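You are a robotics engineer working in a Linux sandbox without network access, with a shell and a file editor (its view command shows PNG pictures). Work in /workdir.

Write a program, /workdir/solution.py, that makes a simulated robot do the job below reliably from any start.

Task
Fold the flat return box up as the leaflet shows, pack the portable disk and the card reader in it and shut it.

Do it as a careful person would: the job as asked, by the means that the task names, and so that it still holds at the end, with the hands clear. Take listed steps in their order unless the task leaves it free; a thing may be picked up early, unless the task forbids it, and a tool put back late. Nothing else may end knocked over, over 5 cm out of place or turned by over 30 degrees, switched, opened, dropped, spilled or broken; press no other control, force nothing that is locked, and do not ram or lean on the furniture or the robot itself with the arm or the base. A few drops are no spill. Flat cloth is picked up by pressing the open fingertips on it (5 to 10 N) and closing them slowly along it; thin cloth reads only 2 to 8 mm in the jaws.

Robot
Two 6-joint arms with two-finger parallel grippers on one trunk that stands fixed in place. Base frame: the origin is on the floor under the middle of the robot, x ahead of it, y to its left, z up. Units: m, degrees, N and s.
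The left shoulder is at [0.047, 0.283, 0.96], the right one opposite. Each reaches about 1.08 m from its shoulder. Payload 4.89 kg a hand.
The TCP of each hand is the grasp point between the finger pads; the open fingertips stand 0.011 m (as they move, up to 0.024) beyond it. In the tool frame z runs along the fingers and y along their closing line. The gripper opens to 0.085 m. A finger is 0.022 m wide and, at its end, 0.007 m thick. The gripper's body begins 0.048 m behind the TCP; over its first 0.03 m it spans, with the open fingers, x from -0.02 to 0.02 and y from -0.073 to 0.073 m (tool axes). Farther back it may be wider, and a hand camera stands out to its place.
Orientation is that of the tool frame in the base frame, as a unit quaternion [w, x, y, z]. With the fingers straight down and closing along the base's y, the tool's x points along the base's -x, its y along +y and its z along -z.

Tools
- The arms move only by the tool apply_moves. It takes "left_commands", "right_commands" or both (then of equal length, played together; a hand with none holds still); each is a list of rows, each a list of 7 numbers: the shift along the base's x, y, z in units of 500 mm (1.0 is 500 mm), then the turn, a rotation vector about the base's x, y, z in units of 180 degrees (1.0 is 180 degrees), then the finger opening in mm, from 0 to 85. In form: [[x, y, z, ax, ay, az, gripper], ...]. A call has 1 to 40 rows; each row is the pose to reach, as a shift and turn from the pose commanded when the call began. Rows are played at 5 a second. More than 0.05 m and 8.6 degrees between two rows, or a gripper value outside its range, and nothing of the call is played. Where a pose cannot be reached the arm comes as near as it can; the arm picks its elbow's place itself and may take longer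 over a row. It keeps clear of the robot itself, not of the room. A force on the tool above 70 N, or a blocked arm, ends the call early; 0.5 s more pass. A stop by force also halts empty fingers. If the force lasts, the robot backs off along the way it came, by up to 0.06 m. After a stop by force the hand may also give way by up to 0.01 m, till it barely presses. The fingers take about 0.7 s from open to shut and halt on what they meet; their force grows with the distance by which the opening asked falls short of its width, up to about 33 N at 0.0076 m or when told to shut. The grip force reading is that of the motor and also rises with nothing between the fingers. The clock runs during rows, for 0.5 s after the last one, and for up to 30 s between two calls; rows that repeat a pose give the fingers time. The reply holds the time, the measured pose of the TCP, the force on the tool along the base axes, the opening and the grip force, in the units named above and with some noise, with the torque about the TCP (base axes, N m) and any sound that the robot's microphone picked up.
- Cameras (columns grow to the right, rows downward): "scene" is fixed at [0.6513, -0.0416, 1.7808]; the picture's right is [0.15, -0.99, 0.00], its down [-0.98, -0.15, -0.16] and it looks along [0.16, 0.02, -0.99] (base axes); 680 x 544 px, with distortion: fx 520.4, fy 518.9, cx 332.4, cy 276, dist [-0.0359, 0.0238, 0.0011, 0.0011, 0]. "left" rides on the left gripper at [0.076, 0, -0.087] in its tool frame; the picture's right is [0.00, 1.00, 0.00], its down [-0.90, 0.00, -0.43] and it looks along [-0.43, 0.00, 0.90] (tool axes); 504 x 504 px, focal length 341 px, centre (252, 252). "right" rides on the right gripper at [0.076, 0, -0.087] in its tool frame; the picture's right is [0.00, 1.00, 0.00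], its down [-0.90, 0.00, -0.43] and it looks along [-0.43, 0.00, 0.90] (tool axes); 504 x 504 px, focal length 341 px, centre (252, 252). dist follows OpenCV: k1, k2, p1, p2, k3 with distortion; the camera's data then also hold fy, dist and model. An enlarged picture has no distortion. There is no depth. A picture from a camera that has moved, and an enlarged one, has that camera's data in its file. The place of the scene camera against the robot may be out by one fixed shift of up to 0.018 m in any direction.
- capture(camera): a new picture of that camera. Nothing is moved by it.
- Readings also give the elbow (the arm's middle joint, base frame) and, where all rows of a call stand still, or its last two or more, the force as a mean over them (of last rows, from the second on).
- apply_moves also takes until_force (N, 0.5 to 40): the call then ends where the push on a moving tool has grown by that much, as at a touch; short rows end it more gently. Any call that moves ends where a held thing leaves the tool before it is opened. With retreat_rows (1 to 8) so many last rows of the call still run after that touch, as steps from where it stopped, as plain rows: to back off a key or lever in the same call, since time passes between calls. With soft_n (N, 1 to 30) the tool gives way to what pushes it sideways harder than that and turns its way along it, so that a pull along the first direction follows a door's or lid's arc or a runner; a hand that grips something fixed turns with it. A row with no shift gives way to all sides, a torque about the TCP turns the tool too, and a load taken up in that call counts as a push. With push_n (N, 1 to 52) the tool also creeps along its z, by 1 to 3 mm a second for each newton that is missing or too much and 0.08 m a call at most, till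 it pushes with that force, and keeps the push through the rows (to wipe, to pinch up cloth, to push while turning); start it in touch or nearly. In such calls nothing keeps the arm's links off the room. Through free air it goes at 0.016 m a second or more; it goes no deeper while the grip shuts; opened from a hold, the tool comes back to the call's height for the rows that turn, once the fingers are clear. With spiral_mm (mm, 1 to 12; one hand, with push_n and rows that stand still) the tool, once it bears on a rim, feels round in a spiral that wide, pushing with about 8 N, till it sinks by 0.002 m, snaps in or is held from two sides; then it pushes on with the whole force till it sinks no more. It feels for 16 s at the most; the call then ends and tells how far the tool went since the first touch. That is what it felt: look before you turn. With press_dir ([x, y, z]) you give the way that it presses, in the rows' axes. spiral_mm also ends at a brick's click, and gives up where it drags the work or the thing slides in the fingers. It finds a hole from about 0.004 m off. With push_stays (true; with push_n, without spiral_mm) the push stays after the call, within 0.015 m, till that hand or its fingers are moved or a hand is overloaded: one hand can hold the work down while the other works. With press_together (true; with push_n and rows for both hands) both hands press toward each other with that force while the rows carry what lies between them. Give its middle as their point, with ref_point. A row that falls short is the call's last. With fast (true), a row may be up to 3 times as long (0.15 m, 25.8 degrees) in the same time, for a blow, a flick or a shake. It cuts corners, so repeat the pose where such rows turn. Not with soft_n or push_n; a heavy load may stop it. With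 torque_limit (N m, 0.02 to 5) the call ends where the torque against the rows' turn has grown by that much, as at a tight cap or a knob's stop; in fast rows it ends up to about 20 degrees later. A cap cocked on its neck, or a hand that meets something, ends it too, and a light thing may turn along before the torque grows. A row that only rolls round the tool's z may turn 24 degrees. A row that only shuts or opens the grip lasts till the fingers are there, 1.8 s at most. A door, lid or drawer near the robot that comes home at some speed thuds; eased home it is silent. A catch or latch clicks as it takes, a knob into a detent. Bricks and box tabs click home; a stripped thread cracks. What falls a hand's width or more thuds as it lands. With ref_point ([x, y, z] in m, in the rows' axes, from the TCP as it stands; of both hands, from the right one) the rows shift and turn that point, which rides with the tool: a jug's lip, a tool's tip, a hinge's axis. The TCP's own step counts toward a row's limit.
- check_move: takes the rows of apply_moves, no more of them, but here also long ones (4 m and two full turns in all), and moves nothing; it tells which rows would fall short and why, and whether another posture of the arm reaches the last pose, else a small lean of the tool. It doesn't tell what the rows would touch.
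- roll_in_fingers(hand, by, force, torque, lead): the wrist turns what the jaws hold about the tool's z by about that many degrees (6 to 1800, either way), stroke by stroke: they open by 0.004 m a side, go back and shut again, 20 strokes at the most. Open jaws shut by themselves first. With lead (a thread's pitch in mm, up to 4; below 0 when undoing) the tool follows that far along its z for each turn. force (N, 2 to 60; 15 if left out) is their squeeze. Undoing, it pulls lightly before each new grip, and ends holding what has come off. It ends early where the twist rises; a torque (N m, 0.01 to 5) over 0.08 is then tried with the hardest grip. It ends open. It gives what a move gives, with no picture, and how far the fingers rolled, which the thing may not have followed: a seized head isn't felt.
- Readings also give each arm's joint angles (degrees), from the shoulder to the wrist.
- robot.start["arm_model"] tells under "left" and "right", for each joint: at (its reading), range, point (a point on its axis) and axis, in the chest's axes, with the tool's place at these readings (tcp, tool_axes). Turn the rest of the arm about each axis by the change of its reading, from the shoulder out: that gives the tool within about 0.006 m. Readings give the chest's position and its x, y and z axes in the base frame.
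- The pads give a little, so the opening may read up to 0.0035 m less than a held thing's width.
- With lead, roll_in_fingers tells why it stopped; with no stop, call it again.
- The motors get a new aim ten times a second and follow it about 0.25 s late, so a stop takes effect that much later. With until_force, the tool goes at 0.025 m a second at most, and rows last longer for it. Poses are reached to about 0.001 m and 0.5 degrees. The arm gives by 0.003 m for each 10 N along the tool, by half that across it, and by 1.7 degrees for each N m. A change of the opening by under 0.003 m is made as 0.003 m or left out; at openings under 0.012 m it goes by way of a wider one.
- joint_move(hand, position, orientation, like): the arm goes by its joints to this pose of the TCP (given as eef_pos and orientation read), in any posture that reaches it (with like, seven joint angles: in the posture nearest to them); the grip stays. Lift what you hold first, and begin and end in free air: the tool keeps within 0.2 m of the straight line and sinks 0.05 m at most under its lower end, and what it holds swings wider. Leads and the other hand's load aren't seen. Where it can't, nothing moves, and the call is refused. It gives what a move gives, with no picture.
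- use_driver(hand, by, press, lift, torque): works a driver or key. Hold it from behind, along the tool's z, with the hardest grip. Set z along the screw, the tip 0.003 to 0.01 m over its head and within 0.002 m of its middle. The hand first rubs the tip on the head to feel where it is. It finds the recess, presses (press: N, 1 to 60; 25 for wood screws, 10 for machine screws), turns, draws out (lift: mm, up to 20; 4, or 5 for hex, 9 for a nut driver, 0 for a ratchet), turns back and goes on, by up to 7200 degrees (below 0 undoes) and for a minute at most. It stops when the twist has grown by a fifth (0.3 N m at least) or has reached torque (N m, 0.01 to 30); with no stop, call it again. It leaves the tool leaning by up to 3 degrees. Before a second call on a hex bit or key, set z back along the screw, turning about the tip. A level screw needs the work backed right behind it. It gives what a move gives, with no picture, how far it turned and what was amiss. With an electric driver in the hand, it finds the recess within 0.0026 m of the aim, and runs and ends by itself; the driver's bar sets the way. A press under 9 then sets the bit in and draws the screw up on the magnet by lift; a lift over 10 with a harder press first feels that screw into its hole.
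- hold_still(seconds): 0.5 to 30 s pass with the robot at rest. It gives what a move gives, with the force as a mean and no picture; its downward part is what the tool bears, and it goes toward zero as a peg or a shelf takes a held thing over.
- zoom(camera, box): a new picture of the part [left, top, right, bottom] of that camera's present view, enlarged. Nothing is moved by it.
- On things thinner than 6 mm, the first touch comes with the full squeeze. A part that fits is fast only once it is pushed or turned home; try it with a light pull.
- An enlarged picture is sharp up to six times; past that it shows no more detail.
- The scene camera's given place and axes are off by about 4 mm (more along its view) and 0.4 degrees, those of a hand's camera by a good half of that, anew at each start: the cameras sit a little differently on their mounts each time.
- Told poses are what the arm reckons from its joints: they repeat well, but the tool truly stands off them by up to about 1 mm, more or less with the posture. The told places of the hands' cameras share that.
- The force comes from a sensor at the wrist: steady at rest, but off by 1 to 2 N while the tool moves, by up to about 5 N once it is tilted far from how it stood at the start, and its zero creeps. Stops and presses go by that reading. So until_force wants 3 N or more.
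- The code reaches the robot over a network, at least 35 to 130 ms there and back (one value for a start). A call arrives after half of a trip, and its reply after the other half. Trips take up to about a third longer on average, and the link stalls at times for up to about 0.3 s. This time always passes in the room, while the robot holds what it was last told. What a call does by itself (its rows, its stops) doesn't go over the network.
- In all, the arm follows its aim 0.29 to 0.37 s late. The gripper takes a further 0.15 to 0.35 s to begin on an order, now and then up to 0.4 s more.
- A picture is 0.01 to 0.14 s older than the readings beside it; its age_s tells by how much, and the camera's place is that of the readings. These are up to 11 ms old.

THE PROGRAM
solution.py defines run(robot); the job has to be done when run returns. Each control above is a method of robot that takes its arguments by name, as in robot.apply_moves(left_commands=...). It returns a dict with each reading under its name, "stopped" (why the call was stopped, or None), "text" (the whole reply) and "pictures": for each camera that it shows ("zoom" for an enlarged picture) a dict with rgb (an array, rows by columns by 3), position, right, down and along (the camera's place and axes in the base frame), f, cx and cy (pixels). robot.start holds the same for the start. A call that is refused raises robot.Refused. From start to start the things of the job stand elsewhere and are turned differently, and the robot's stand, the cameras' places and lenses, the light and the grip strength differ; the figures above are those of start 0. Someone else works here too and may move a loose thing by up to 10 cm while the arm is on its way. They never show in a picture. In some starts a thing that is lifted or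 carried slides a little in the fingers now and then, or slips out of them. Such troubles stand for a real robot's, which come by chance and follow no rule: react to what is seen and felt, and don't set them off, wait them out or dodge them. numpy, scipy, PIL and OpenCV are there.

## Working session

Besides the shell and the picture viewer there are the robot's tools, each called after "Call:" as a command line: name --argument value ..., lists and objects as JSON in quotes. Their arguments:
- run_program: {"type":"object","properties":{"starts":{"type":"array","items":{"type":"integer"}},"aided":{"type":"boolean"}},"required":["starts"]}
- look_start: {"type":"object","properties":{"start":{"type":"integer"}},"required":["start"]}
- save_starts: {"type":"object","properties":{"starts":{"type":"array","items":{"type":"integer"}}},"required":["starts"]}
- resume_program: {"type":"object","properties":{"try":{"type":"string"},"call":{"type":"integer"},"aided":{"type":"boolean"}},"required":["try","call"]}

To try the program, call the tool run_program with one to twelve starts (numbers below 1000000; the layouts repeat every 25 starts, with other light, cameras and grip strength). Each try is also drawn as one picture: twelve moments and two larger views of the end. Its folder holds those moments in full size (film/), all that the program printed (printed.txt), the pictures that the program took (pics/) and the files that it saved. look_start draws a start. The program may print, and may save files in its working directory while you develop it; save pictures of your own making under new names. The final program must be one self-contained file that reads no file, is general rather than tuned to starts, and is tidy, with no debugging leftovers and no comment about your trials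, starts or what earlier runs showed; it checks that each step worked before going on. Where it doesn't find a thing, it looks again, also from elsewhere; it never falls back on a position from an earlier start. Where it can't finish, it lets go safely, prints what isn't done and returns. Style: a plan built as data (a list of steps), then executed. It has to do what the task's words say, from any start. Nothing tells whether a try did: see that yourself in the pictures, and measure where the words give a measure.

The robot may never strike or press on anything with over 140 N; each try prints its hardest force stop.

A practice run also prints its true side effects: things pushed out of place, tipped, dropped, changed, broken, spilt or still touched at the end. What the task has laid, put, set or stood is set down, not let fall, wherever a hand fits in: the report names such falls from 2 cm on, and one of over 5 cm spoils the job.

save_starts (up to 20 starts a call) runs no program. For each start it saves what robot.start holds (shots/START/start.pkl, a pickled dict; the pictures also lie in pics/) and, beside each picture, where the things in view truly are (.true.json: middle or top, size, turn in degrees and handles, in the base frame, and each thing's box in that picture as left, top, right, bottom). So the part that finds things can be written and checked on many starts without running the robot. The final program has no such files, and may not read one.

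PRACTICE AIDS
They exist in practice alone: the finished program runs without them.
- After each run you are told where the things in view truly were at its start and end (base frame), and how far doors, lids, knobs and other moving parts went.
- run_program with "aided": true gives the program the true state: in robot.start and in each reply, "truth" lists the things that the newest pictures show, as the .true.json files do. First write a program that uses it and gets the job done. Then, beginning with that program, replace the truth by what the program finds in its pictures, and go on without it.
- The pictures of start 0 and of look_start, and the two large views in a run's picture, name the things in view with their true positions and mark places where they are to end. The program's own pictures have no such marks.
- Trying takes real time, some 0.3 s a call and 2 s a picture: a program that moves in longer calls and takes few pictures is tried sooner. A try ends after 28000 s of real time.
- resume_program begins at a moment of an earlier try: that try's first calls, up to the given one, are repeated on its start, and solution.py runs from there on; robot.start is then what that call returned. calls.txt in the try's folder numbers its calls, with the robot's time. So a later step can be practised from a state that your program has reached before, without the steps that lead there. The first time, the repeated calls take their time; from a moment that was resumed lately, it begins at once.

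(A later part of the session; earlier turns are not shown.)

Call:
resume_program --try "032_start0" --call 195 --aided true

```text
start 0: the program ran to its end; ended at 447 s after 47 calls; force stops 0; side effects: none; picture: runs/033_start0/film.png
truly, at the start (base frame, m): flat return box middle [0.817, 0.13, 0.741], turned -15.0 degrees; portable disk middle [0.735, -0.142, 0.748], turned -48.0 degrees; flat return box inside top [0.817, 0.131, 0.743], turned -15.0 degrees; card reader middle [0.958, -0.103, 0.748], turned 65.0 degrees; flat return box left back ear middle [0.728, 0.259, 0.741], turned to 0.0 degrees (shut 90.0, open 0.0); flat return box left side middle [0.702, 0.16, 0.741], turned to -0.0 degrees (shut 90.0, open 0.0); flat return box left front ear middle [0.676, 0.06, 0.741], turned to -0.0 degrees (shut 90.0, open 0.0); flat return box left lid wing middle [0.765, 0.355, 0.741], turned to 0.0 degrees (shut 90.0, open 0.0); flat return box back wall middle [0.843, 0.229, 0.741], turned to -0.0 degrees (shut 90.0, open 0.0); flat return box lid middle [0.868, 0.324, 0.741], turned to 0.0 degrees (shut 90.0, open 0.0); flat return box front wall middle [0.79, 0.03, 0.741], turned to -0.0 degrees (shut 90.0, open 0.0); flat return box wall top middle [0.783, 0.001, 0.741], turned to -0.0 degrees (shut 90.0, open 0.0); flat return box inner wall middle [0.775, -0.028, 0.741], turned to -0.0 degrees (shut 90.0, open 0.0); flat return box lid flap middle [0.891, 0.415, 0.741], turned to 0.0 degrees (shut 90.0, open 0.0); flat return box right back ear middle [0.957, 0.199, 0.741], turned to 0.0 degrees (shut 90.0, open 0.0); flat return box right side middle [0.931, 0.1, 0.741], turned to -0.0 degrees (shut 90.0, open 0.0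)
truly, at the end (base frame, m): flat return box middle [0.762, 0.116, 0.742], turned 0.0 degrees; portable disk middle [0.735, -0.142, 0.748], turned -48.0 degrees; card reader middle [0.958, -0.103, 0.748], turned 65.0 degrees; flat return box back wall middle [0.761, 0.219, 0.742], turned to -0.1 degrees (shut 90.0, open 0.0); flat return box lid middle [0.761, 0.317, 0.741], turned to 0.1 degrees (shut 90.0, open 0.0); flat return box right back ear middle [0.824, 0.194, 0.769], turned to 81.3 degrees (shut 90.0, open 0.0); flat return box left back ear middle [0.698, 0.193, 0.769], turned to 81.4 degrees (shut 90.0, open 0.0); flat return box right lid wing middle [0.849, 0.321, 0.762], turned to 88.4 degrees (shut 90.0, open 0.0); flat return box left lid wing middle [0.673, 0.32, 0.762], turned to 86.2 degrees (shut 90.0, open 0.0); flat return box lid flap middle [0.761, 0.398, 0.762], turned to 65.2 degrees (shut 90.0, open 0.0); flat return box right side middle [0.854, 0.116, 0.768], turned to 89.0 degrees (shut 90.0, open 0.0); flat return box left side middle [0.67, 0.116, 0.768], turned to 89.0 degrees (shut 90.0, open 0.0); flat return box wall top middle [0.762, 0.042, 0.795], turned to 86.5 degrees (shut 90.0, open 0.0); flat return box front wall middle [0.762, 0.039, 0.768], turned to 89.5 degrees (shut 90.0, open 0.0); leaflet middle [1.176, 0.121, 0.873], turned -78.0 degrees
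truly, parts that move: flat return box left back ear turns from 90 (shut) to 0 (open) degrees: 0 at the start, 0 to 81.5 on the way, 81.4 at the end; flat return box left side turns from 90 (shut) to 0 (open) degrees: -0 at the start, -0 to 89.1 on the way, 89 at the end; flat return box left front ear turns from 90 (shut) to 0 (open) degrees: -0 at the start, -0 to 89.6 on the way, 89.6 at the end; flat return box left lid wing turns from 90 (shut) to 0 (open) degrees: 0 at the start, 0 to 164.2 on the way, 86.2 at the end; flat return box back wall turns from 90 (shut) to 0 (open) degrees: -0 at the start, -0.2 to -0 on the way, -0.1 at the end; flat return box lid turns from 90 (shut) to 0 (open) degrees: 0 at the start, 0 to 0.2 on the way, 0.1 at the end; flat return box front wall turns from 90 (shut) to 0 (open) degrees: -0 at the start, -0 to 90 on the way, 89.5 at the end; flat return box wall top turns from 90 (shut) to 0 (open) degrees: -0 at the start, -0 to 88.3 on the way, 86.5 at the end
   hold r [-14.7 160.1 9.2] F [-4.8 -2.6 25.4]
   z -0.2 edge 1 17.0 cmd [137.8 222.0 0.2] l [143.4 222.2 1.8] F [16.8 -0.1 -0.4]
   lifted l [135.2 222.1 26.4] F [12.9 -0.2 3.0]
      bw -0.1 lid 0.1 lf 65.3 llw 0.3 rlw 14.0 lbe 81.4 rbe 81.3 [0.76, 0.115, 0.742] 0.0 
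   at 25 l [139.7 221.8 9.4] F [6.2 -0.9 -0.2]
   at 40 l [133.7 221.9 19.0] F [6.4 -0.2 -0.3]
   at 60 l [123.0 222.1 29.2] F [3.9 -0.3 -1.1]
   at 90 l [100.1 221.9 36.4] F [3.3 -0.1 -0.7]
   at 120 l [82.3 222.1 32.6] F [3.8 -0.3 0.3]
   at 150 l [69.1 221.9 20.6] F [2.3 -0.1 2.4]
   at 170 l [64.2 222.0 9.9] F [0.2 1.6 3.1]
      bw -0.1 lid 0.1 lf 65.2 llw 0.4 rlw 88.4 lbe 81.4 rbe 81.3 [0.761, 0.116, 0.742] 0.0 
   hold r [14.7 160.6 9.3] F [-5.1 -2.4 25.4]
   z -3.8 edge 1 16.0 cmd [-136.5 222.0 -3.4] l [-141.9 222.6 -3.7] F [-15.8 2.3 1.4]
   lifted l [-134.6 223.2 19.8] F [-17.6 4.3 4.4]
      bw -0.2 lid 0.2 lf 65.2 llw 11.5 lbe 81.4 rbe 81.3 [0.761, 0.116, 0.742] 0.0 
   at 25 l [-138.0 222.0 7.9] F [-3.1 0.5 -1.9]
   at 40 l [-133.8 222.1 17.8] F [-4.2 0.2 -2.5]
   at 60 l [-123.5 222.0 29.8] F [-5.7 0.2 0.0]
   at 90 l [-99.3 221.8 36.6] F [-3.3 -0.3 0.4]
   at 120 l [-82.3 221.9 33.4] F [-2.9 0.3 2.8]
   at 150 l [-68.2 222.1 22.1] F [-1.7 0.1 3.2]
   at 170 l [-62.6 222.3 11.7] F [0.5 0.3 3.8]
      bw -0.1 lid 0.2 lf 65.2 llw 86.2 rlw 88.4 lbe 81.4 rbe 81.3 [0.762, 0.116, 0.742] 0.0 
      bw -0.1 lid 0.1 lf 65.2 llw 86.2 rlw 88.4 lbe 81.4 rbe 81.3 [0.762, 0.116, 0.742] 0.0
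```

```bash
cd /workdir; ls; ls runs; cat lib0.py; cat ops.py
```

```text
chk.py
e1.py
geo0.py
gp.py
lib0.py
mont.py
ops.py
pics
reach.py
rect.py
runs
shots
solution.py
start0
tab.py
top.py
top_.py
v
003_start0
004_start0
005_start0
006_start0
007_start0
008_start0
009_start0
010_start0
011_start0
012_start0
013_start0
014_start0
015_start0
016_start0
017_start0
018_start0
019_start0
020_start0
021_start0
022_start0
023_start0
024_start0
025_start0
026_start0
027_start0
028_start0
029_start0
030_start0
031_start0
032_start0
033_start0
import numpy as np, cv2
from scipy.spatial.transform import Rotation as Rot
from PIL import Image
np.set_printoptions(precision=1,suppress=True,linewidth=200)
HANDS=('left','right')
def unit(v): v=np.asarray(v,float); return v/np.linalg.norm(v)
def rot(axis,deg): return Rot.from_rotvec(unit(axis)*np.radians(deg)).as_matrix()
def frame(z,xh):
    z=unit(z); x=unit(np.asarray(xh,float)-z*np.dot(z,xh)); return np.column_stack([x,np.cross(z,x),z])
def quat2R(q): return Rot.from_quat([q[1],q[2],q[3],q[0]]).as_matrix()
class Arm:
    def __init__(s,m,chest):
        k=[0,1,3,4,5,6]
        s.at=np.array(m['at'])[k]; s.rng=np.array(m['range'])[k]; s.pt=np.array(m['point'])[k]+chest
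        s.ax=np.array([unit(m['axis'][i]) for i in k]); s.tcp=np.array(m['tcp'])+chest; s.R=np.array(m['tool_axes']).T
    def fk(s,q):
        R=np.eye(3); t=np.zeros(3); P=[];A=[]
        Rs=Rot.from_rotvec(s.ax*np.radians(q-s.at)[:,None]).as_matrix()
        for i in range(6):
            P.append(R@s.pt[i]+t); A.append(R@s.ax[i])
            t=t+R@(s.pt[i]-Rs[i]@s.pt[i]); R=R@Rs[i]
        return R@s.tcp+t,R@s.R,np.array(P),np.array(A)
    def ik(s,p,R,q,n=40):
        q=np.array(q,float)
        for _ in range(n):
            pp,RR,P,A=s.fk(q)
            e=np.r_[p-pp,0.3*Rot.from_matrix(R@RR.T).as_rotvec()]
            if np.linalg.norm(e)<2e-4: return q,True
            J=np.vstack([np.cross(A,pp-P).T,0.3*A.T])
            d=np.degrees(J.T@np.linalg.solve(J@J.T+1e-4*np.eye(6),e))
            q=np.clip(q+d*min(1,20/np.abs(d).max()),s.rng[:,0],s.rng[:,1])
        return q,False
TIP=0.024
class Rig:
    def __init__(s,robot):
        s.r=robot; s.last=robot.start; s.n=0
        s.grip={h:min(85.,robot.start[h+'_finger_gap']*1000) for h in HANDS}
        s.grip={h:(0 if g<2 else g) for h,g in s.grip.items()}
        s.cmd={h:s.pose(h) for h in HANDS}
    def pose(s,h): return np.array(s.last[h+'_eef_pos']),quat2R(s.last[h+'_orientation'])
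    def tip(s,h): p,R=s.pose(h); return p+TIP*R[:,2]
    def force(s,h): return np.array(s.last.get(h+'_mean force',s.last[h+'_contact_force']))
    def rows(s,h,way,step,astep):
        p,R=s.cmd[h]; t=p+TIP*R[:,2]; g=s.grip[h]; out=[]
        for w in way:
            t2=np.array(w[0],float) if w[0] is not None else t; R2=w[1] if len(w)>1 and w[1] is not None else R; g2=w[2] if len(w)>2 else g
            rv=Rot.from_matrix(R2@R.T).as_rotvec()
            n=max(1,int(np.ceil(np.linalg.norm(t2-t)/step)),int(np.ceil(np.degrees(np.linalg.norm(rv))/astep)))
            for k in range(1,n+1):
                Rk=Rot.from_rotvec(rv*k/n).as_matrix()@R
                out.append((t+(t2-t)*k/n-TIP*Rk[:,2],Rk,g2))
            t,R,g=t2,R2,g2
        return out
    def go(s,left=None,right=None,step=0.04,astep=7.5,hold=0,quiet=False,**kw):
        rows={h:s.rows(h,w,step,astep) for h,w in (('left',left),('right',right)) if w}
        n=max(len(v) for v in rows.values())+hold
        for v in rows.values(): v+= [v[-1]]*(n-len(v))
        base=s.cmd
        for i in range(0,n,40):
            cmd={}
            for h,v in rows.items():
                p0,R0=base[h]
                cmd[h+'_commands']=[[*((p-p0)/0.5).tolist(),*(Rot.from_matrix(R@R0.T).as_rotvec()/np.pi).tolist(),float(g)] for p,R,g in v[i:i+40]]
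                base[h]=v[min(i+39,n-1)][:2]; s.grip[h]=v[min(i+39,n-1)][2]
            s.last=s.r.apply_moves(**cmd,**kw)
            if s.last['stopped']:
                
                if 'as much as was asked' not in s.last['stopped']: print('  stopped:',s.last['stopped'][:150])
                break
        for h,v in rows.items():
            if s.last['stopped'] or 'push_n' in kw: s.cmd[h]=s.pose(h)
            e=np.linalg.norm(s.pose(h)[0]-v[-1][0])
            if e>0.012 and not s.last['stopped'] and not quiet and not kw: print('  short',h,round(e*1000,1), [l for l in s.last['text'].split('\n') if not l.startswith(('left_','right_','chest','clock','left joints','right joints'))])
            if e>0.02 and not quiet and not s.last["stopped"] and not kw: raise RuntimeError('short')
        for k in s.last:
            if 'sound' in k or 'heard' in k: print('  ',k,s.last[k])
        return s.last
    def truth(s,cams=('scene',),tag=None):
        T={}
        for c in cams:
            r=s.r.capture(camera=c)
            tr=r['truth']
            for t in (tr['things'] if isinstance(tr,dict) else tr): T[t['name'].replace('flat return box','').strip()]=t
            if tag: Image.fromarray(r['pictures'][c]['rgb']).save(f'{tag}_{c}.png')
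        s.T=T
        print('T',tag,T.get('',{}).get('centre'),T.get('',{}).get('yaw'),T.get('',{}).get('tilt'),{''.join(w[0] for w in k.split())+('' if len(k)>3 else 'id'):t['now'] for k,t in T.items() if 'now' in t and abs(t['now'])>0.5})
        return T
    def snap(s,tag,box=(130,130,430,370)):
        r=s.r.zoom(camera='scene',box=list(box)); Image.fromarray(r['pictures']['zoom']['rgb']).save(f'{tag}.png')
class Box:
    def __init__(s,x,y,yaw): s.c=np.array([x,y,0.74]); s.R=rot([0,0,1],yaw)
    def p(s,*v): return s.c+s.R@np.array(v,float)/1000
    def d(s,*v): return s.R@np.array(v,float)
    def inv(s,p): return s.R.T@(p-s.c)*1000
def lean(az,tilt,roll=0):
    """hand leans toward azimuth az (deg) by tilt; camera side (tool x) toward azimuth roll+180"""
    R0=rot([0,0,1],roll)@np.diag([-1.,1,-1])
    return rot([-np.sin(np.radians(az)),np.cos(np.radians(az)),0],tilt)@R0
PIV={'back wall':(0,76.5),'front wall':(0,-76.5),'left side':(-91.5,0),'right side':(91.5,0),'':(0,0),'inside':(0,1.6)}
FLAT={'lid':(0,129.4),'lid flap':(0,272.5),'left lid wing':(-87,201.3),'right lid wing':(87,201.3)}
def truebox(T):
    A=[];Bp=[]
    flat=all(abs(T[k]['now'])<1 for k in('back wall','lid') if k in T) and 'back wall' in T and 'lid' in T
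    for k,v in {**PIV,**(FLAT if flat else {})}.items():
        if k in T: A.append(v); Bp.append((T[k].get('pivot') or T[k].get('centre') or T[k]['top'])[:2])
    A=np.array(A)/1000; Bp=np.array(Bp); a=A-A.mean(0); b=Bp-Bp.mean(0)
    yaw=np.degrees(np.arctan2((a[:,0]*b[:,1]-a[:,1]*b[:,0]).sum(),(a*b).sum()))
    c=Bp.mean(0)-rot([0,0,1],yaw)[:2,:2]@A.mean(0)
    print('   box',np.round(c*1000,1),round(yaw,1))
    return Box(c[0],c[1],yaw)
UP=np.array([0,0,1.])
def fmt(v): return '['+' '.join(f'{x:.1f}' for x in v)+']'
def say(g,B,h,tag=''): print('  ',tag,h[0],fmt(B.inv(g.tip(h))),'F',fmt(B.R.T@g.force(h)))
def hold(g,B,h,xy,az,tilt=40,force=16,z0=3):
    R=B.R@lean(az,tilt,az); zt=z0+11*np.sin(np.radians(tilt))
    g.go(**{h:[(B.p(*xy,130),R,0),(B.p(*xy,zt+3),R,0)]})
    g.go(**{h:[(None,None,0)]},hold=11,push_n=force,push_stays=True,press_dir=[0,0,-1])
    say(g,B,h,'hold')
def release(g,h,dz=0.13):
    g.cmd[h]=g.pose(h)
    g.go(**{h:[(g.tip(h)+UP*dz,)]},quiet=True); g.cmd[h]=g.pose(h)
def pry(g,B,h,hinge,out,width,R,top=35,load=13,z=None):
    hinge=np.r_[hinge,1.5]; out=np.r_[out,0.]
    s=hinge+out*(width+11+4); s[2]=0
    g.go(**{h:[(B.p(*s+UP*120),R,0),(B.p(*s+UP*4),R,0)]},hold=1); g.cmd[h]=g.pose(h)
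    if z is None:
        g.go(**{h:[(B.p(*s-UP*4),R,0)]},until_force=3,step=0.0015)
        z=B.inv(g.tip(h))[2]
    s[2]=z+0.4
    g.go(**{h:[(B.p(*s),R,0)]},hold=2); f0=g.force(h)
    d=5.5
    for i in range(10):
        s=s-out*d
        g.go(**{h:[(B.p(*s),R,0)]},hold=2,step=0.002)
        n=(g.force(h)-f0)@B.d(*out)
        if n>load-1.2: break
        d=2.5 if n<1.5 else (load-n)/2.6
    say(g,B,h,f'z {z:.1f} edge {i} {n:.1f} cmd {fmt(s)}')
    pre=n/2.8; w=width-pre
    arc=lambda a: s-out*(w*(1-np.cos(np.radians(a))))+UP*w*np.sin(np.radians(a))
    g.go(**{h:[(B.p(*arc(a)),R,0) for a in np.arange(3,top+1,3.2)]},hold=2)
    say(g,B,h,'lifted')
    if (g.force(h)-f0)@B.d(*out)<2.5: raise RuntimeError('missed')
    s=s+out*(pre+4)
    g.go(**{h:[(B.p(*arc(top)+out*(pre+2)-UP*3),R,0),(B.p(*s+UP*10),R,0),(B.p(*s+UP*1.5),R,0)]},step=0.01)
    return z
def fold(g,B,h,hinge,out,width,top,R,rr=None,marks=(),a0=14):
    hinge=np.r_[hinge,1.5]; out=np.r_[out,0.]; rr=rr or width-11
    def at(r,a,off=0):
        a=np.radians(a); return hinge+out*(r*np.cos(a)+off*np.sin(a)+11)+UP*(r*np.sin(a)-off*np.cos(a))
    def face(a): return at(width,a,1.5)-UP*(width-rr)-out*np.interp(a,[30,60],[2.5,0])
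    b=a0
    for m in (25,40,60,90):
        g.go(**{h:[(B.p(*face(a)),R,0) for a in np.linspace(b,m,int((m-b)/6)+2)]},step=0.01,hold=2); b=m
        say(g,B,h,f'at {m}')
    for m in list(marks)+[top]:
        g.go(**{h:[(B.p(*at(rr,a,1.5)),R,0) for a in np.linspace(b,m,int((m-b)/7)+2)[1:]]},step=0.01,hold=2)
        say(g,B,h,f'at {m}'); b=m
    g.go(**{h:[(B.p(*at(rr,a,1.5)),R,0) for a in np.arange(top-10,75,-12)]+[(B.p(*at(rr,80,1.5)+UP*80),R,0)]},step=0.02)
def lift_fold(g,B,h,hinge,out,width,top,R,marks=(),load=13):
    pry(g,B,h,hinge,out,width,R,load=load); fold(g,B,h,hinge,out,width,top,R,marks=marks)
def hold2(g,B,h,xy,R,force=25):
    zt=3+11*abs(R[2,0])+6*abs(R[2,1])
    g.go(**{h:[(B.p(*xy,140),R,0),(B.p(*xy,zt+3),R,0)]})
    g.go(**{h:[(None,None,0)]},hold=11,push_n=force,push_stays=True,press_dir=[0,0,-1])
    say(g,B,h,'hold')
def ear(g,B,h,sx,sy,side,top,R,z=22,l=44,start=-25):
    zc=z+12
    hinge=np.array([sx*(91.5+zc*np.cos(np.radians(side))),sy*73.2,z])
    def at(a):
        a=np.radians(a); d=np.array([-sx*np.sin(a),sy*np.cos(a),0]); n=np.array([sx*np.cos(a),sy*np.sin(a),0])
        m=R.T@B.d(*n); k=np.hypot(m[0],m[1])
        return hinge+d*l+n*(1.5+max(11*abs(m[0])+6*abs(m[1]),7*abs(m[0])+12*abs(m[1])))
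    g.go(**{h:[(B.p(*at(start)*[1,1,0]+UP*100),R,0),(B.p(*at(start)),R,0)]})
    b=start
    for m in (45,90,top):
        g.go(**{h:[(B.p(*at(a)),R,0) for a in np.linspace(b,m,int((m-b)/9)+2)[1:]]},hold=2); b=m
        say(g,B,h,f'ear {m}')
    g.truth((h,),None)
    g.go(**{h:[(B.p(*at(a)),R,0) for a in np.arange(top-12,70,-15)]+[(B.p(*at(70)*[1,1,0]+UP*100),R,0)]})
def support(B,R,n):
    m=R.T@B.d(*n); return 11*abs(m[0])+6*abs(m[1])
def engage(g,B,h,s,out,R,load,z=None):
    """s: point (box mm) just clear of the edge; touch table, load the edge"""
    s=np.array(s,float); s[2]=0
    g.go(**{h:[(B.p(*s+UP*100),R,0),(B.p(*s+UP*4),R,0)]},hold=1); g.cmd[h]=g.pose(h)
    if z is None:
        g.go(**{h:[(B.p(*s-UP*4),R,0)]},until_force=3,step=0.0015)
        z=B.inv(g.tip(h))[2]
    s[2]=z+0.4
    g.go(**{h:[(B.p(*s),R,0)]},hold=2); f0=g.force(h)
    d=5.5
    for i in range(10):
        s=s-out*d
        g.go(**{h:[(B.p(*s),R,0)]},hold=2,step=0.002)
        n=(g.force(h)-f0)@B.d(*out)
        if n>load-1.2: break
        d=2.5 if n<1.5 else (load-n)/2.6
    say(g,B,h,f'z {z:.1f} edge {i} {n:.1f} cmd {fmt(s)}')
    return s,f0,n
def ang(g,cams,tag=None,keys=('fw','wt','iw','lfe','rfe','ls','rs')):
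    T={}
    for c in cams:
        r=g.r.capture(camera=c); tr=r['truth']
        for t in (tr['things'] if isinstance(tr,dict) else tr): T[t['name'].replace('flat return box','').strip()]=t
        if tag: Image.fromarray(r['pictures'][c]['rgb']).save(f'{tag}_{c}.png')
    g.T=T
    A={''.join(w[0] for w in k.split())+('' if len(k)>3 else 'id'):t['now'] for k,t in T.items() if 'now' in t}
    b=T.get('',{})
    print('     ',' '.join(f'{k} {A[k]}' for k in keys if k in A),b.get('centre',''),b.get('yaw',''),b.get('tilt','') or '')
def e2(a): a=np.radians(a); return np.array([0,-np.cos(a),np.sin(a)])
def chain(X,phi,psi,r,off=0):
    """point at r along the inner wall, off outside its mid-plane"""
    return np.array([X,-76.5,1.5])+53.2*e2(phi)+6.6*e2(phi+psi/2)+r*e2(phi+psi)+off*e2(phi+psi-90)
def heard(g):
    for l in g.last['text'].split('\n'):
        if any(w in l.lower() for w in('click','sound','heard','thud','crack')): print('   !!',l[:200])
def tipz(w): return 24-(54.6-55*np.sqrt(1-(w/110-0.12)**2))
FING=np.array([(x,y,0) for x in(-11,11) for y in(0,6.5)]+[(x,12,-6) for x in(-7,7)],float)
def upright(g,B,h,sx,R,Y=-30,z=38):
    off=support(B,R,(1,0,0))+1.5
    g.go(**{h:[(B.p(sx*140,Y,100),R,0),(B.p(sx*140,Y,z),R,0)]})
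    g.go(**{h:[(B.p(sx*(91.5+off-0.5),Y,z),R,0)]},step=0.008,hold=1)
    g.go(**{h:[(B.p(sx*125,Y,z),R,0),(B.p(sx*125,Y,100),R,0)]},step=0.02)
def chain2(X,phi,wt,psi,r,off=0):
    return np.array([X,-76.5,1.5])+53.2*e2(phi)+6.6*e2(phi+wt)+r*e2(phi+psi)+off*e2(phi+psi-90)
```

```bash
cd /workdir; cat e1.py; tail -5 runs/033_start0/calls.txt; cat mont.py; cat reach.py; cat chk.py; cat tab.py; cat top_.py
```

```text
LK=('bw','lid','lf','llw','rlw','lbe','rbe')
def run(robot):
    robot.start=robot.hold_still(seconds=0.5)
    g=Rig(robot); B=Box(0.7597,0.1154,0.3); h='left'
    for sx in (1,-1):
        hold2(g,B,'right',(-15*sx,160),B.R@lean(-100,40,-100),32)
        R=B.R@lean(0,0,0)
        g.go(left=[(B.p(sx*150,260,150),B.R@lean(0,0,0))])
        pry(g,B,h,(sx*87,222),(sx,0),45.6,R,load=16); ang(g,('left',),None,LK)
        fold(g,B,h,(sx*87,222),(sx,0),45.6,170,R,marks=(120,150)); ang(g,('left',),f'w{sx}',LK)
        g.go(left=[(B.p(sx*60,240,150),),(B.p(0,340,150),)]); release(g,'right',0.06)
    ang(g,('left','scene'),'e',LK)
238 443.6 s capture
239 445.6 s apply_moves
240 446.9 s apply_moves
241 447.0 s capture
242 447.4 s capture
import sys,glob
from PIL import Image
d=sorted(glob.glob('runs/*'))[-1] if sys.argv[1]=='-' else glob.glob(f'runs/{sys.argv[1]}*')[0]
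fs=[f for a in sys.argv[2:] for f in sorted(glob.glob(f'{d}/{a}.png'))]
n=min(3,len(fs)) if len(fs)!=4 else 2; H=460
ims=[Image.open(f).convert('RGB') for f in fs]; ims=[i.resize((i.width*H//i.height,H),Image.LANCZOS) for i in ims]
w=max(i.width for i in ims)
W=Image.new('RGB',(w*n,H*((len(fs)+n-1)//n)))
for k,i in enumerate(ims): W.paste(i,(k%n*w,k//n*H))
W.save('v/m.png'); print([f.split('/')[-1] for f in fs])
import pickle,sys
exec(open('lib0.py').read())
d=pickle.load(open('shots/0/start.pkl','rb'))
m=d['arm_model']; 
if __name__=='__main__':
    for h in HANDS:
        print(h,{k:np.round(np.array(v,float),3).tolist() for k,v in m[h].items()})
chest=np.array(d['chest position'])
ARM={h:Arm(m[h],chest) for h in HANDS}
def margin(h,tip,R):
    """extra distance (mm) outward that is still reachable; q"""
    A=ARM[h]; q=A.at.copy(); p0,R0,_,_=A.fk(q); p=tip-TIP*R[:,2]
    rv=Rot.from_matrix(R@R0.T).as_rotvec()
    for t in np.linspace(0,1,9)[1:]:
        q,ok=A.ik(p0+(p-p0)*t+np.array([-0.15,0,0])*np.sin(t*np.pi),Rot.from_rotvec(rv*t).as_matrix()@R0,q)
    return ok,q
if __name__=='__main__':
    B=Box(0.7627,0.2207,0.3)
    for R,n in ((lean(0,0,90),'v90'),(lean(0,0,0),'v0'),(lean(180,20,0),'l20'),(lean(180,20,179),'l20 180'),(lean(180,20,-179),'l20 -180')):
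        for P in ((0,-58,91),(0,-50,86),(0,-40,76),(0,-28,56)):
            print(n,P,margin('right',B.p(*P),R))
exec(open('reach.py').read().replace("__name__=='__main__'","False"))
B=Box(0.76,0.114,0)
for R in (lean(0,0,-179),lean(0,0,179)): print(margin('left',B.p(148,205,2),R))
print(margin('right',B.p(15,200,5),lean(-100,40,-100)))
import json,pickle,numpy as np
for s in range(25):
    T={}
    for c in ['scene','left','right']:
        for t in json.load(open(f'shots/{s}/pics/000_{c}.true.json'))['things']: T[t['name']]=t
    d=pickle.load(open(f'shots/{s}/start.pkl','rb'))
    b=T['flat return box']
    f=lambda n:(T[n]['centre'][:2],T[n]['yaw']) if n in T else None
    p=d['pictures']['scene']
    print(s,b['centre'],b['yaw'],f('portable disk'),f('card reader'),d['left_eef_pos'],d['right_eef_pos'],p['position'],p['f'],d['pictures']['left']['f'],p.get('model'), len(T))
import json,pickle,numpy as np,cv2
def proj(d,P):
    Q=P-d['position']; z=Q@d['along']; x=Q@d['right']/z; y=Q@d['down']/z
    if 'dist' in d:
        k1,k2,p1,p2,k3=d['dist']; r=x*x+y*y; s=1+k1*r+k2*r*r+k3*r**3
        x,y=x*s+2*p1*x*y+p2*(r+2*x*x),y*s+p1*(r+2*y*y)+2*p2*x*y
    return x*d['f']+d['cx'],y*d.get('fy',d['f'])+d['cy']
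xs=np.arange(1.3,0.5,-0.003); ys=np.arange(0.7,-0.5,-0.003)
```

View /workdir/start0/pics/000_scene.png

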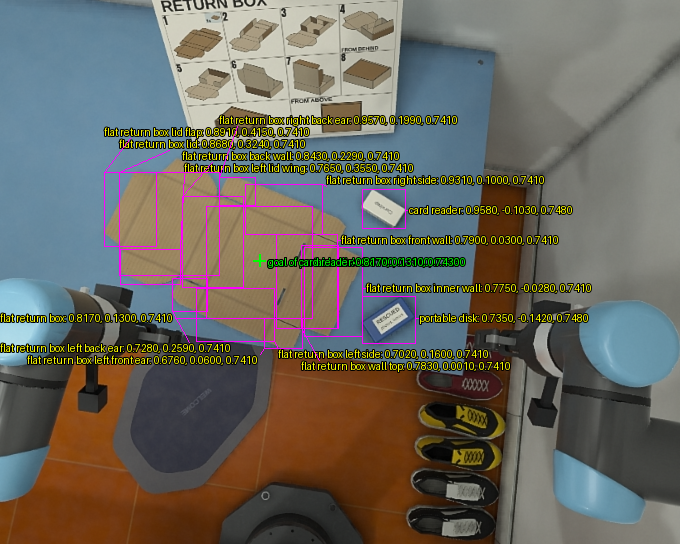

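```bash
cd /workdir; ls runs/033_start0 runs/033_start0/* | head -60; cat runs/033_start0/printed.txt; python3 -c "
import json
for t in json.load(open('shots/0/pics/000_scene.true.json'))['things']: print(t)
"; ls pics v
```

```text
runs/033_start0/calls.txt
runs/033_start0/e_left.png
runs/033_start0/e_scene.png
runs/033_start0/film.png
runs/033_start0/printed.txt
runs/033_start0/solution.py
runs/033_start0/w-1_left.png
runs/033_start0/w1_left.png

runs/033_start0:
calls.txt
e_left.png
e_scene.png
film
film.png
pics
printed.txt
solution.py
w-1_left.png
w1_left.png

runs/033_start0/film:
00_305s.png
01_321s.png
02_339s.png
03_339s.png
04_357s.png
05_377s.png
06_397s.png
07_418s.png
08_443s.png
09_443s.png
10_447s.png
11_447s.png

runs/033_start0/pics:
253_left.json
253_left.png
263_left.json
263_left.png
277_left.json
277_left.png
287_left.json
287_left.png
290_left.json
290_left.png
291_scene.json
291_scene.png
   hold r [-14.7 160.1 9.2] F [-4.8 -2.6 25.4]
   z -0.2 edge 1 17.0 cmd [137.8 222.0 0.2] l [143.4 222.2 1.8] F [16.8 -0.1 -0.4]
   lifted l [135.2 222.1 26.4] F [12.9 -0.2 3.0]
      bw -0.1 lid 0.1 lf 65.3 llw 0.3 rlw 14.0 lbe 81.4 rbe 81.3 [0.76, 0.115, 0.742] 0.0 
   at 25 l [139.7 221.8 9.4] F [6.2 -0.9 -0.2]
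   at 40 l [133.7 221.9 19.0] F [6.4 -0.2 -0.3]
   at 60 l [123.0 222.1 29.2] F [3.9 -0.3 -1.1]
   at 90 l [100.1 221.9 36.4] F [3.3 -0.1 -0.7]
   at 120 l [82.3 222.1 32.6] F [3.8 -0.3 0.3]
   at 150 l [69.1 221.9 20.6] F [2.3 -0.1 2.4]
   at 170 l [64.2 222.0 9.9] F [0.2 1.6 3.1]
      bw -0.1 lid 0.1 lf 65.2 llw 0.4 rlw 88.4 lbe 81.4 rbe 81.3 [0.761, 0.116, 0.742] 0.0 
   hold r [14.7 160.6 9.3] F [-5.1 -2.4 25.4]
   z -3.8 edge 1 16.0 cmd [-136.5 222.0 -3.4] l [-141.9 222.6 -3.7] F [-15.8 2.3 1.4]
   lifted l [-134.6 223.2 19.8] F [-17.6 4.3 4.4]
      bw -0.2 lid 0.2 lf 65.2 llw 11.5 lbe 81.4 rbe 81.3 [0.761, 0.116, 0.742] 0.0 
   at 25 l [-138.0 222.0 7.9] F [-3.1 0.5 -1.9]
   at 40 l [-133.8 222.1 17.8] F [-4.2 0.2 -2.5]
   at 60 l [-123.5 222.0 29.8] F [-5.7 0.2 0.0]
   at 90 l [-99.3 221.8 36.6] F [-3.3 -0.3 0.4]
   at 120 l [-82.3 221.9 33.4] F [-2.9 0.3 2.8]
   at 150 l [-68.2 222.1 22.1] F [-1.7 0.1 3.2]
   at 170 l [-62.6 222.3 11.7] F [0.5 0.3 3.8]
      bw -0.1 lid 0.2 lf 65.2 llw 86.2 rlw 88.4 lbe 81.4 rbe 81.3 [0.762, 0.116, 0.742] 0.0 
      bw -0.1 lid 0.1 lf 65.2 llw 86.2 rlw 88.4 lbe 81.4 rbe 81.3 [0.762, 0.116, 0.742] 0.0 
{'name': 'flat return box', 'centre': [0.817, 0.13, 0.741], 'size': [0.183, 0.153, 0.003], 'yaw': -15.0, 'tilt': 0, 'foot_top_z': [0.74, 0.743], 'box': [206, 206, 312, 318]}
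{'name': 'portable disk', 'centre': [0.735, -0.142, 0.748], 'size': [0.096, 0.052, 0.016], 'yaw': -48.0, 'tilt': 0, 'foot_top_z': [0.74, 0.756], 'box': [362, 296, 415, 343]}
{'name': 'flat return box inside', 'top': [0.817, 0.131, 0.743], 'size': [0.156, 0.116], 'yaw': -15.0}
{'name': 'card reader', 'centre': [0.958, -0.103, 0.748], 'size': [0.08, 0.044, 0.017], 'yaw': 65.0, 'tilt': 0, 'foot_top_z': [0.74, 0.757], 'box': [362, 189, 405, 228]}
{'name': 'flat return box left back ear', 'centre': [0.728, 0.259, 0.741], 'handles': [[0.744, 0.278, 0.741]], 'moves': 'turns', 'axis': [0.97, -0.25, 0.0], 'pivot': [0.72, 0.231, 0.741], 'now': 0.0, 'shut_open': [90.0, 0.0], 'box': [172, 278, 207, 311]}
{'name': 'flat return box left side', 'centre': [0.702, 0.16, 0.741], 'moves': 'turns', 'axis': [0.25, 0.97, 0.0], 'pivot': [0.728, 0.153, 0.741], 'now': -0.0, 'shut_open': [90.0, 0.0], 'box': [196, 288, 274, 341]}
{'name': 'flat return box left front ear', 'centre': [0.676, 0.06, 0.741], 'handles': [[0.681, 0.036, 0.741]], 'moves': 'turns', 'axis': [-0.97, 0.25, 0.0], 'pivot': [0.683, 0.089, 0.741], 'now': -0.0, 'shut_open': [90.0, 0.0], 'box': [264, 318, 302, 348]}
{'name': 'flat return box left lid wing', 'centre': [0.765, 0.355, 0.741], 'handles': [[0.752, 0.371, 0.741]], 'moves': 'turns', 'axis': [0.25, 0.97, 0.0], 'pivot': [0.784, 0.346, 0.741], 'now': 0.0, 'shut_open': [90.0, 0.0], 'box': [120, 249, 180, 284]}
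{'name': 'flat return box back wall', 'centre': [0.843, 0.229, 0.741], 'moves': 'turns', 'axis': [0.97, -0.25, 0.0], 'pivot': [0.836, 0.204, 0.741], 'now': -0.0, 'shut_open': [90.0, 0.0], 'box': [182, 196, 243, 287]}
{'name': 'flat return box lid', 'centre': [0.868, 0.324, 0.741], 'moves': 'turns', 'axis': [0.97, -0.25, 0.0], 'pivot': [0.849, 0.255, 0.741], 'now': 0.0, 'shut_open': [90.0, 0.0], 'box': [119, 172, 219, 275]}
{'name': 'flat return box front wall', 'centre': [0.79, 0.03, 0.741], 'moves': 'turns', 'axis': [-0.97, 0.25, 0.0], 'pivot': [0.797, 0.055, 0.741], 'now': -0.0, 'shut_open': [90.0, 0.0], 'box': [276, 234, 337, 328]}
{'name': 'flat return box wall top', 'centre': [0.783, 0.001, 0.741], 'moves': 'turns', 'axis': [-0.97, 0.25, 0.0], 'pivot': [0.784, 0.004, 0.741], 'now': -0.0, 'shut_open': [90.0, 0.0], 'box': [301, 245, 338, 328]}
{'name': 'flat return box inner wall', 'centre': [0.775, -0.028, 0.741], 'handles': [[0.771, -0.045, 0.741]], 'moves': 'turns', 'axis': [-0.97, 0.25, 0.0], 'pivot': [0.782, -0.002, 0.741], 'now': -0.0, 'shut_open': [90.0, 0.0], 'box': [304, 247, 362, 336]}
{'name': 'flat return box lid flap', 'centre': [0.891, 0.415, 0.741], 'handles': [[0.895, 0.429, 0.741]], 'moves': 'turns', 'axis': [0.97, -0.25, 0.0], 'pivot': [0.886, 0.393, 0.741], 'now': 0.0, 'shut_open': [90.0, 0.0], 'box': [104, 172, 156, 246]}
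{'name': 'flat return box right back ear', 'centre': [0.957, 0.199, 0.741], 'handles': [[0.958, 0.222, 0.741]], 'moves': 'turns', 'axis': [0.97, -0.25, 0.0], 'pivot': [0.95, 0.17, 0.741], 'now': 0.0, 'shut_open': [90.0, 0.0], 'box': [219, 177, 255, 205]}
{'name': 'flat return box right side', 'centre': [0.931, 0.1, 0.741], 'moves': 'turns', 'axis': [-0.25, -0.97, 0.0], 'pivot': [0.905, 0.106, 0.741], 'now': -0.0, 'shut_open': [90.0, 0.0], 'box': [245, 184, 322, 234]}
pics:

v:
g.png
m.png
m0.png
m1.png
m2.png
rect.png
top.png
z.png
```

```bash
cd /workdir; python3 mont.py 033 e_left e_scene w1_left; for r in 010 011 012 013 014 015 016 017 018 019 020 021 022 023 024 025 026 027 028 029 030 031 032; do echo "== $r"; awk '/^def run/,0' runs/${r}_start0/solution.py | wc -l; done
```

```text
['e_left.png', 'e_scene.png', 'w1_left.png']
== 010
16
== 011
19
== 012
19
== 013
7
== 014
19
== 015
15
== 016
23
== 017
16
== 018
22
== 019
20
== 020
16
== 021
27
== 022
27
== 023
19
== 024
19
== 025
25
== 026
16
== 027
16
== 028
16
== 029
12
== 030
13
== 031
19
== 032
19
```

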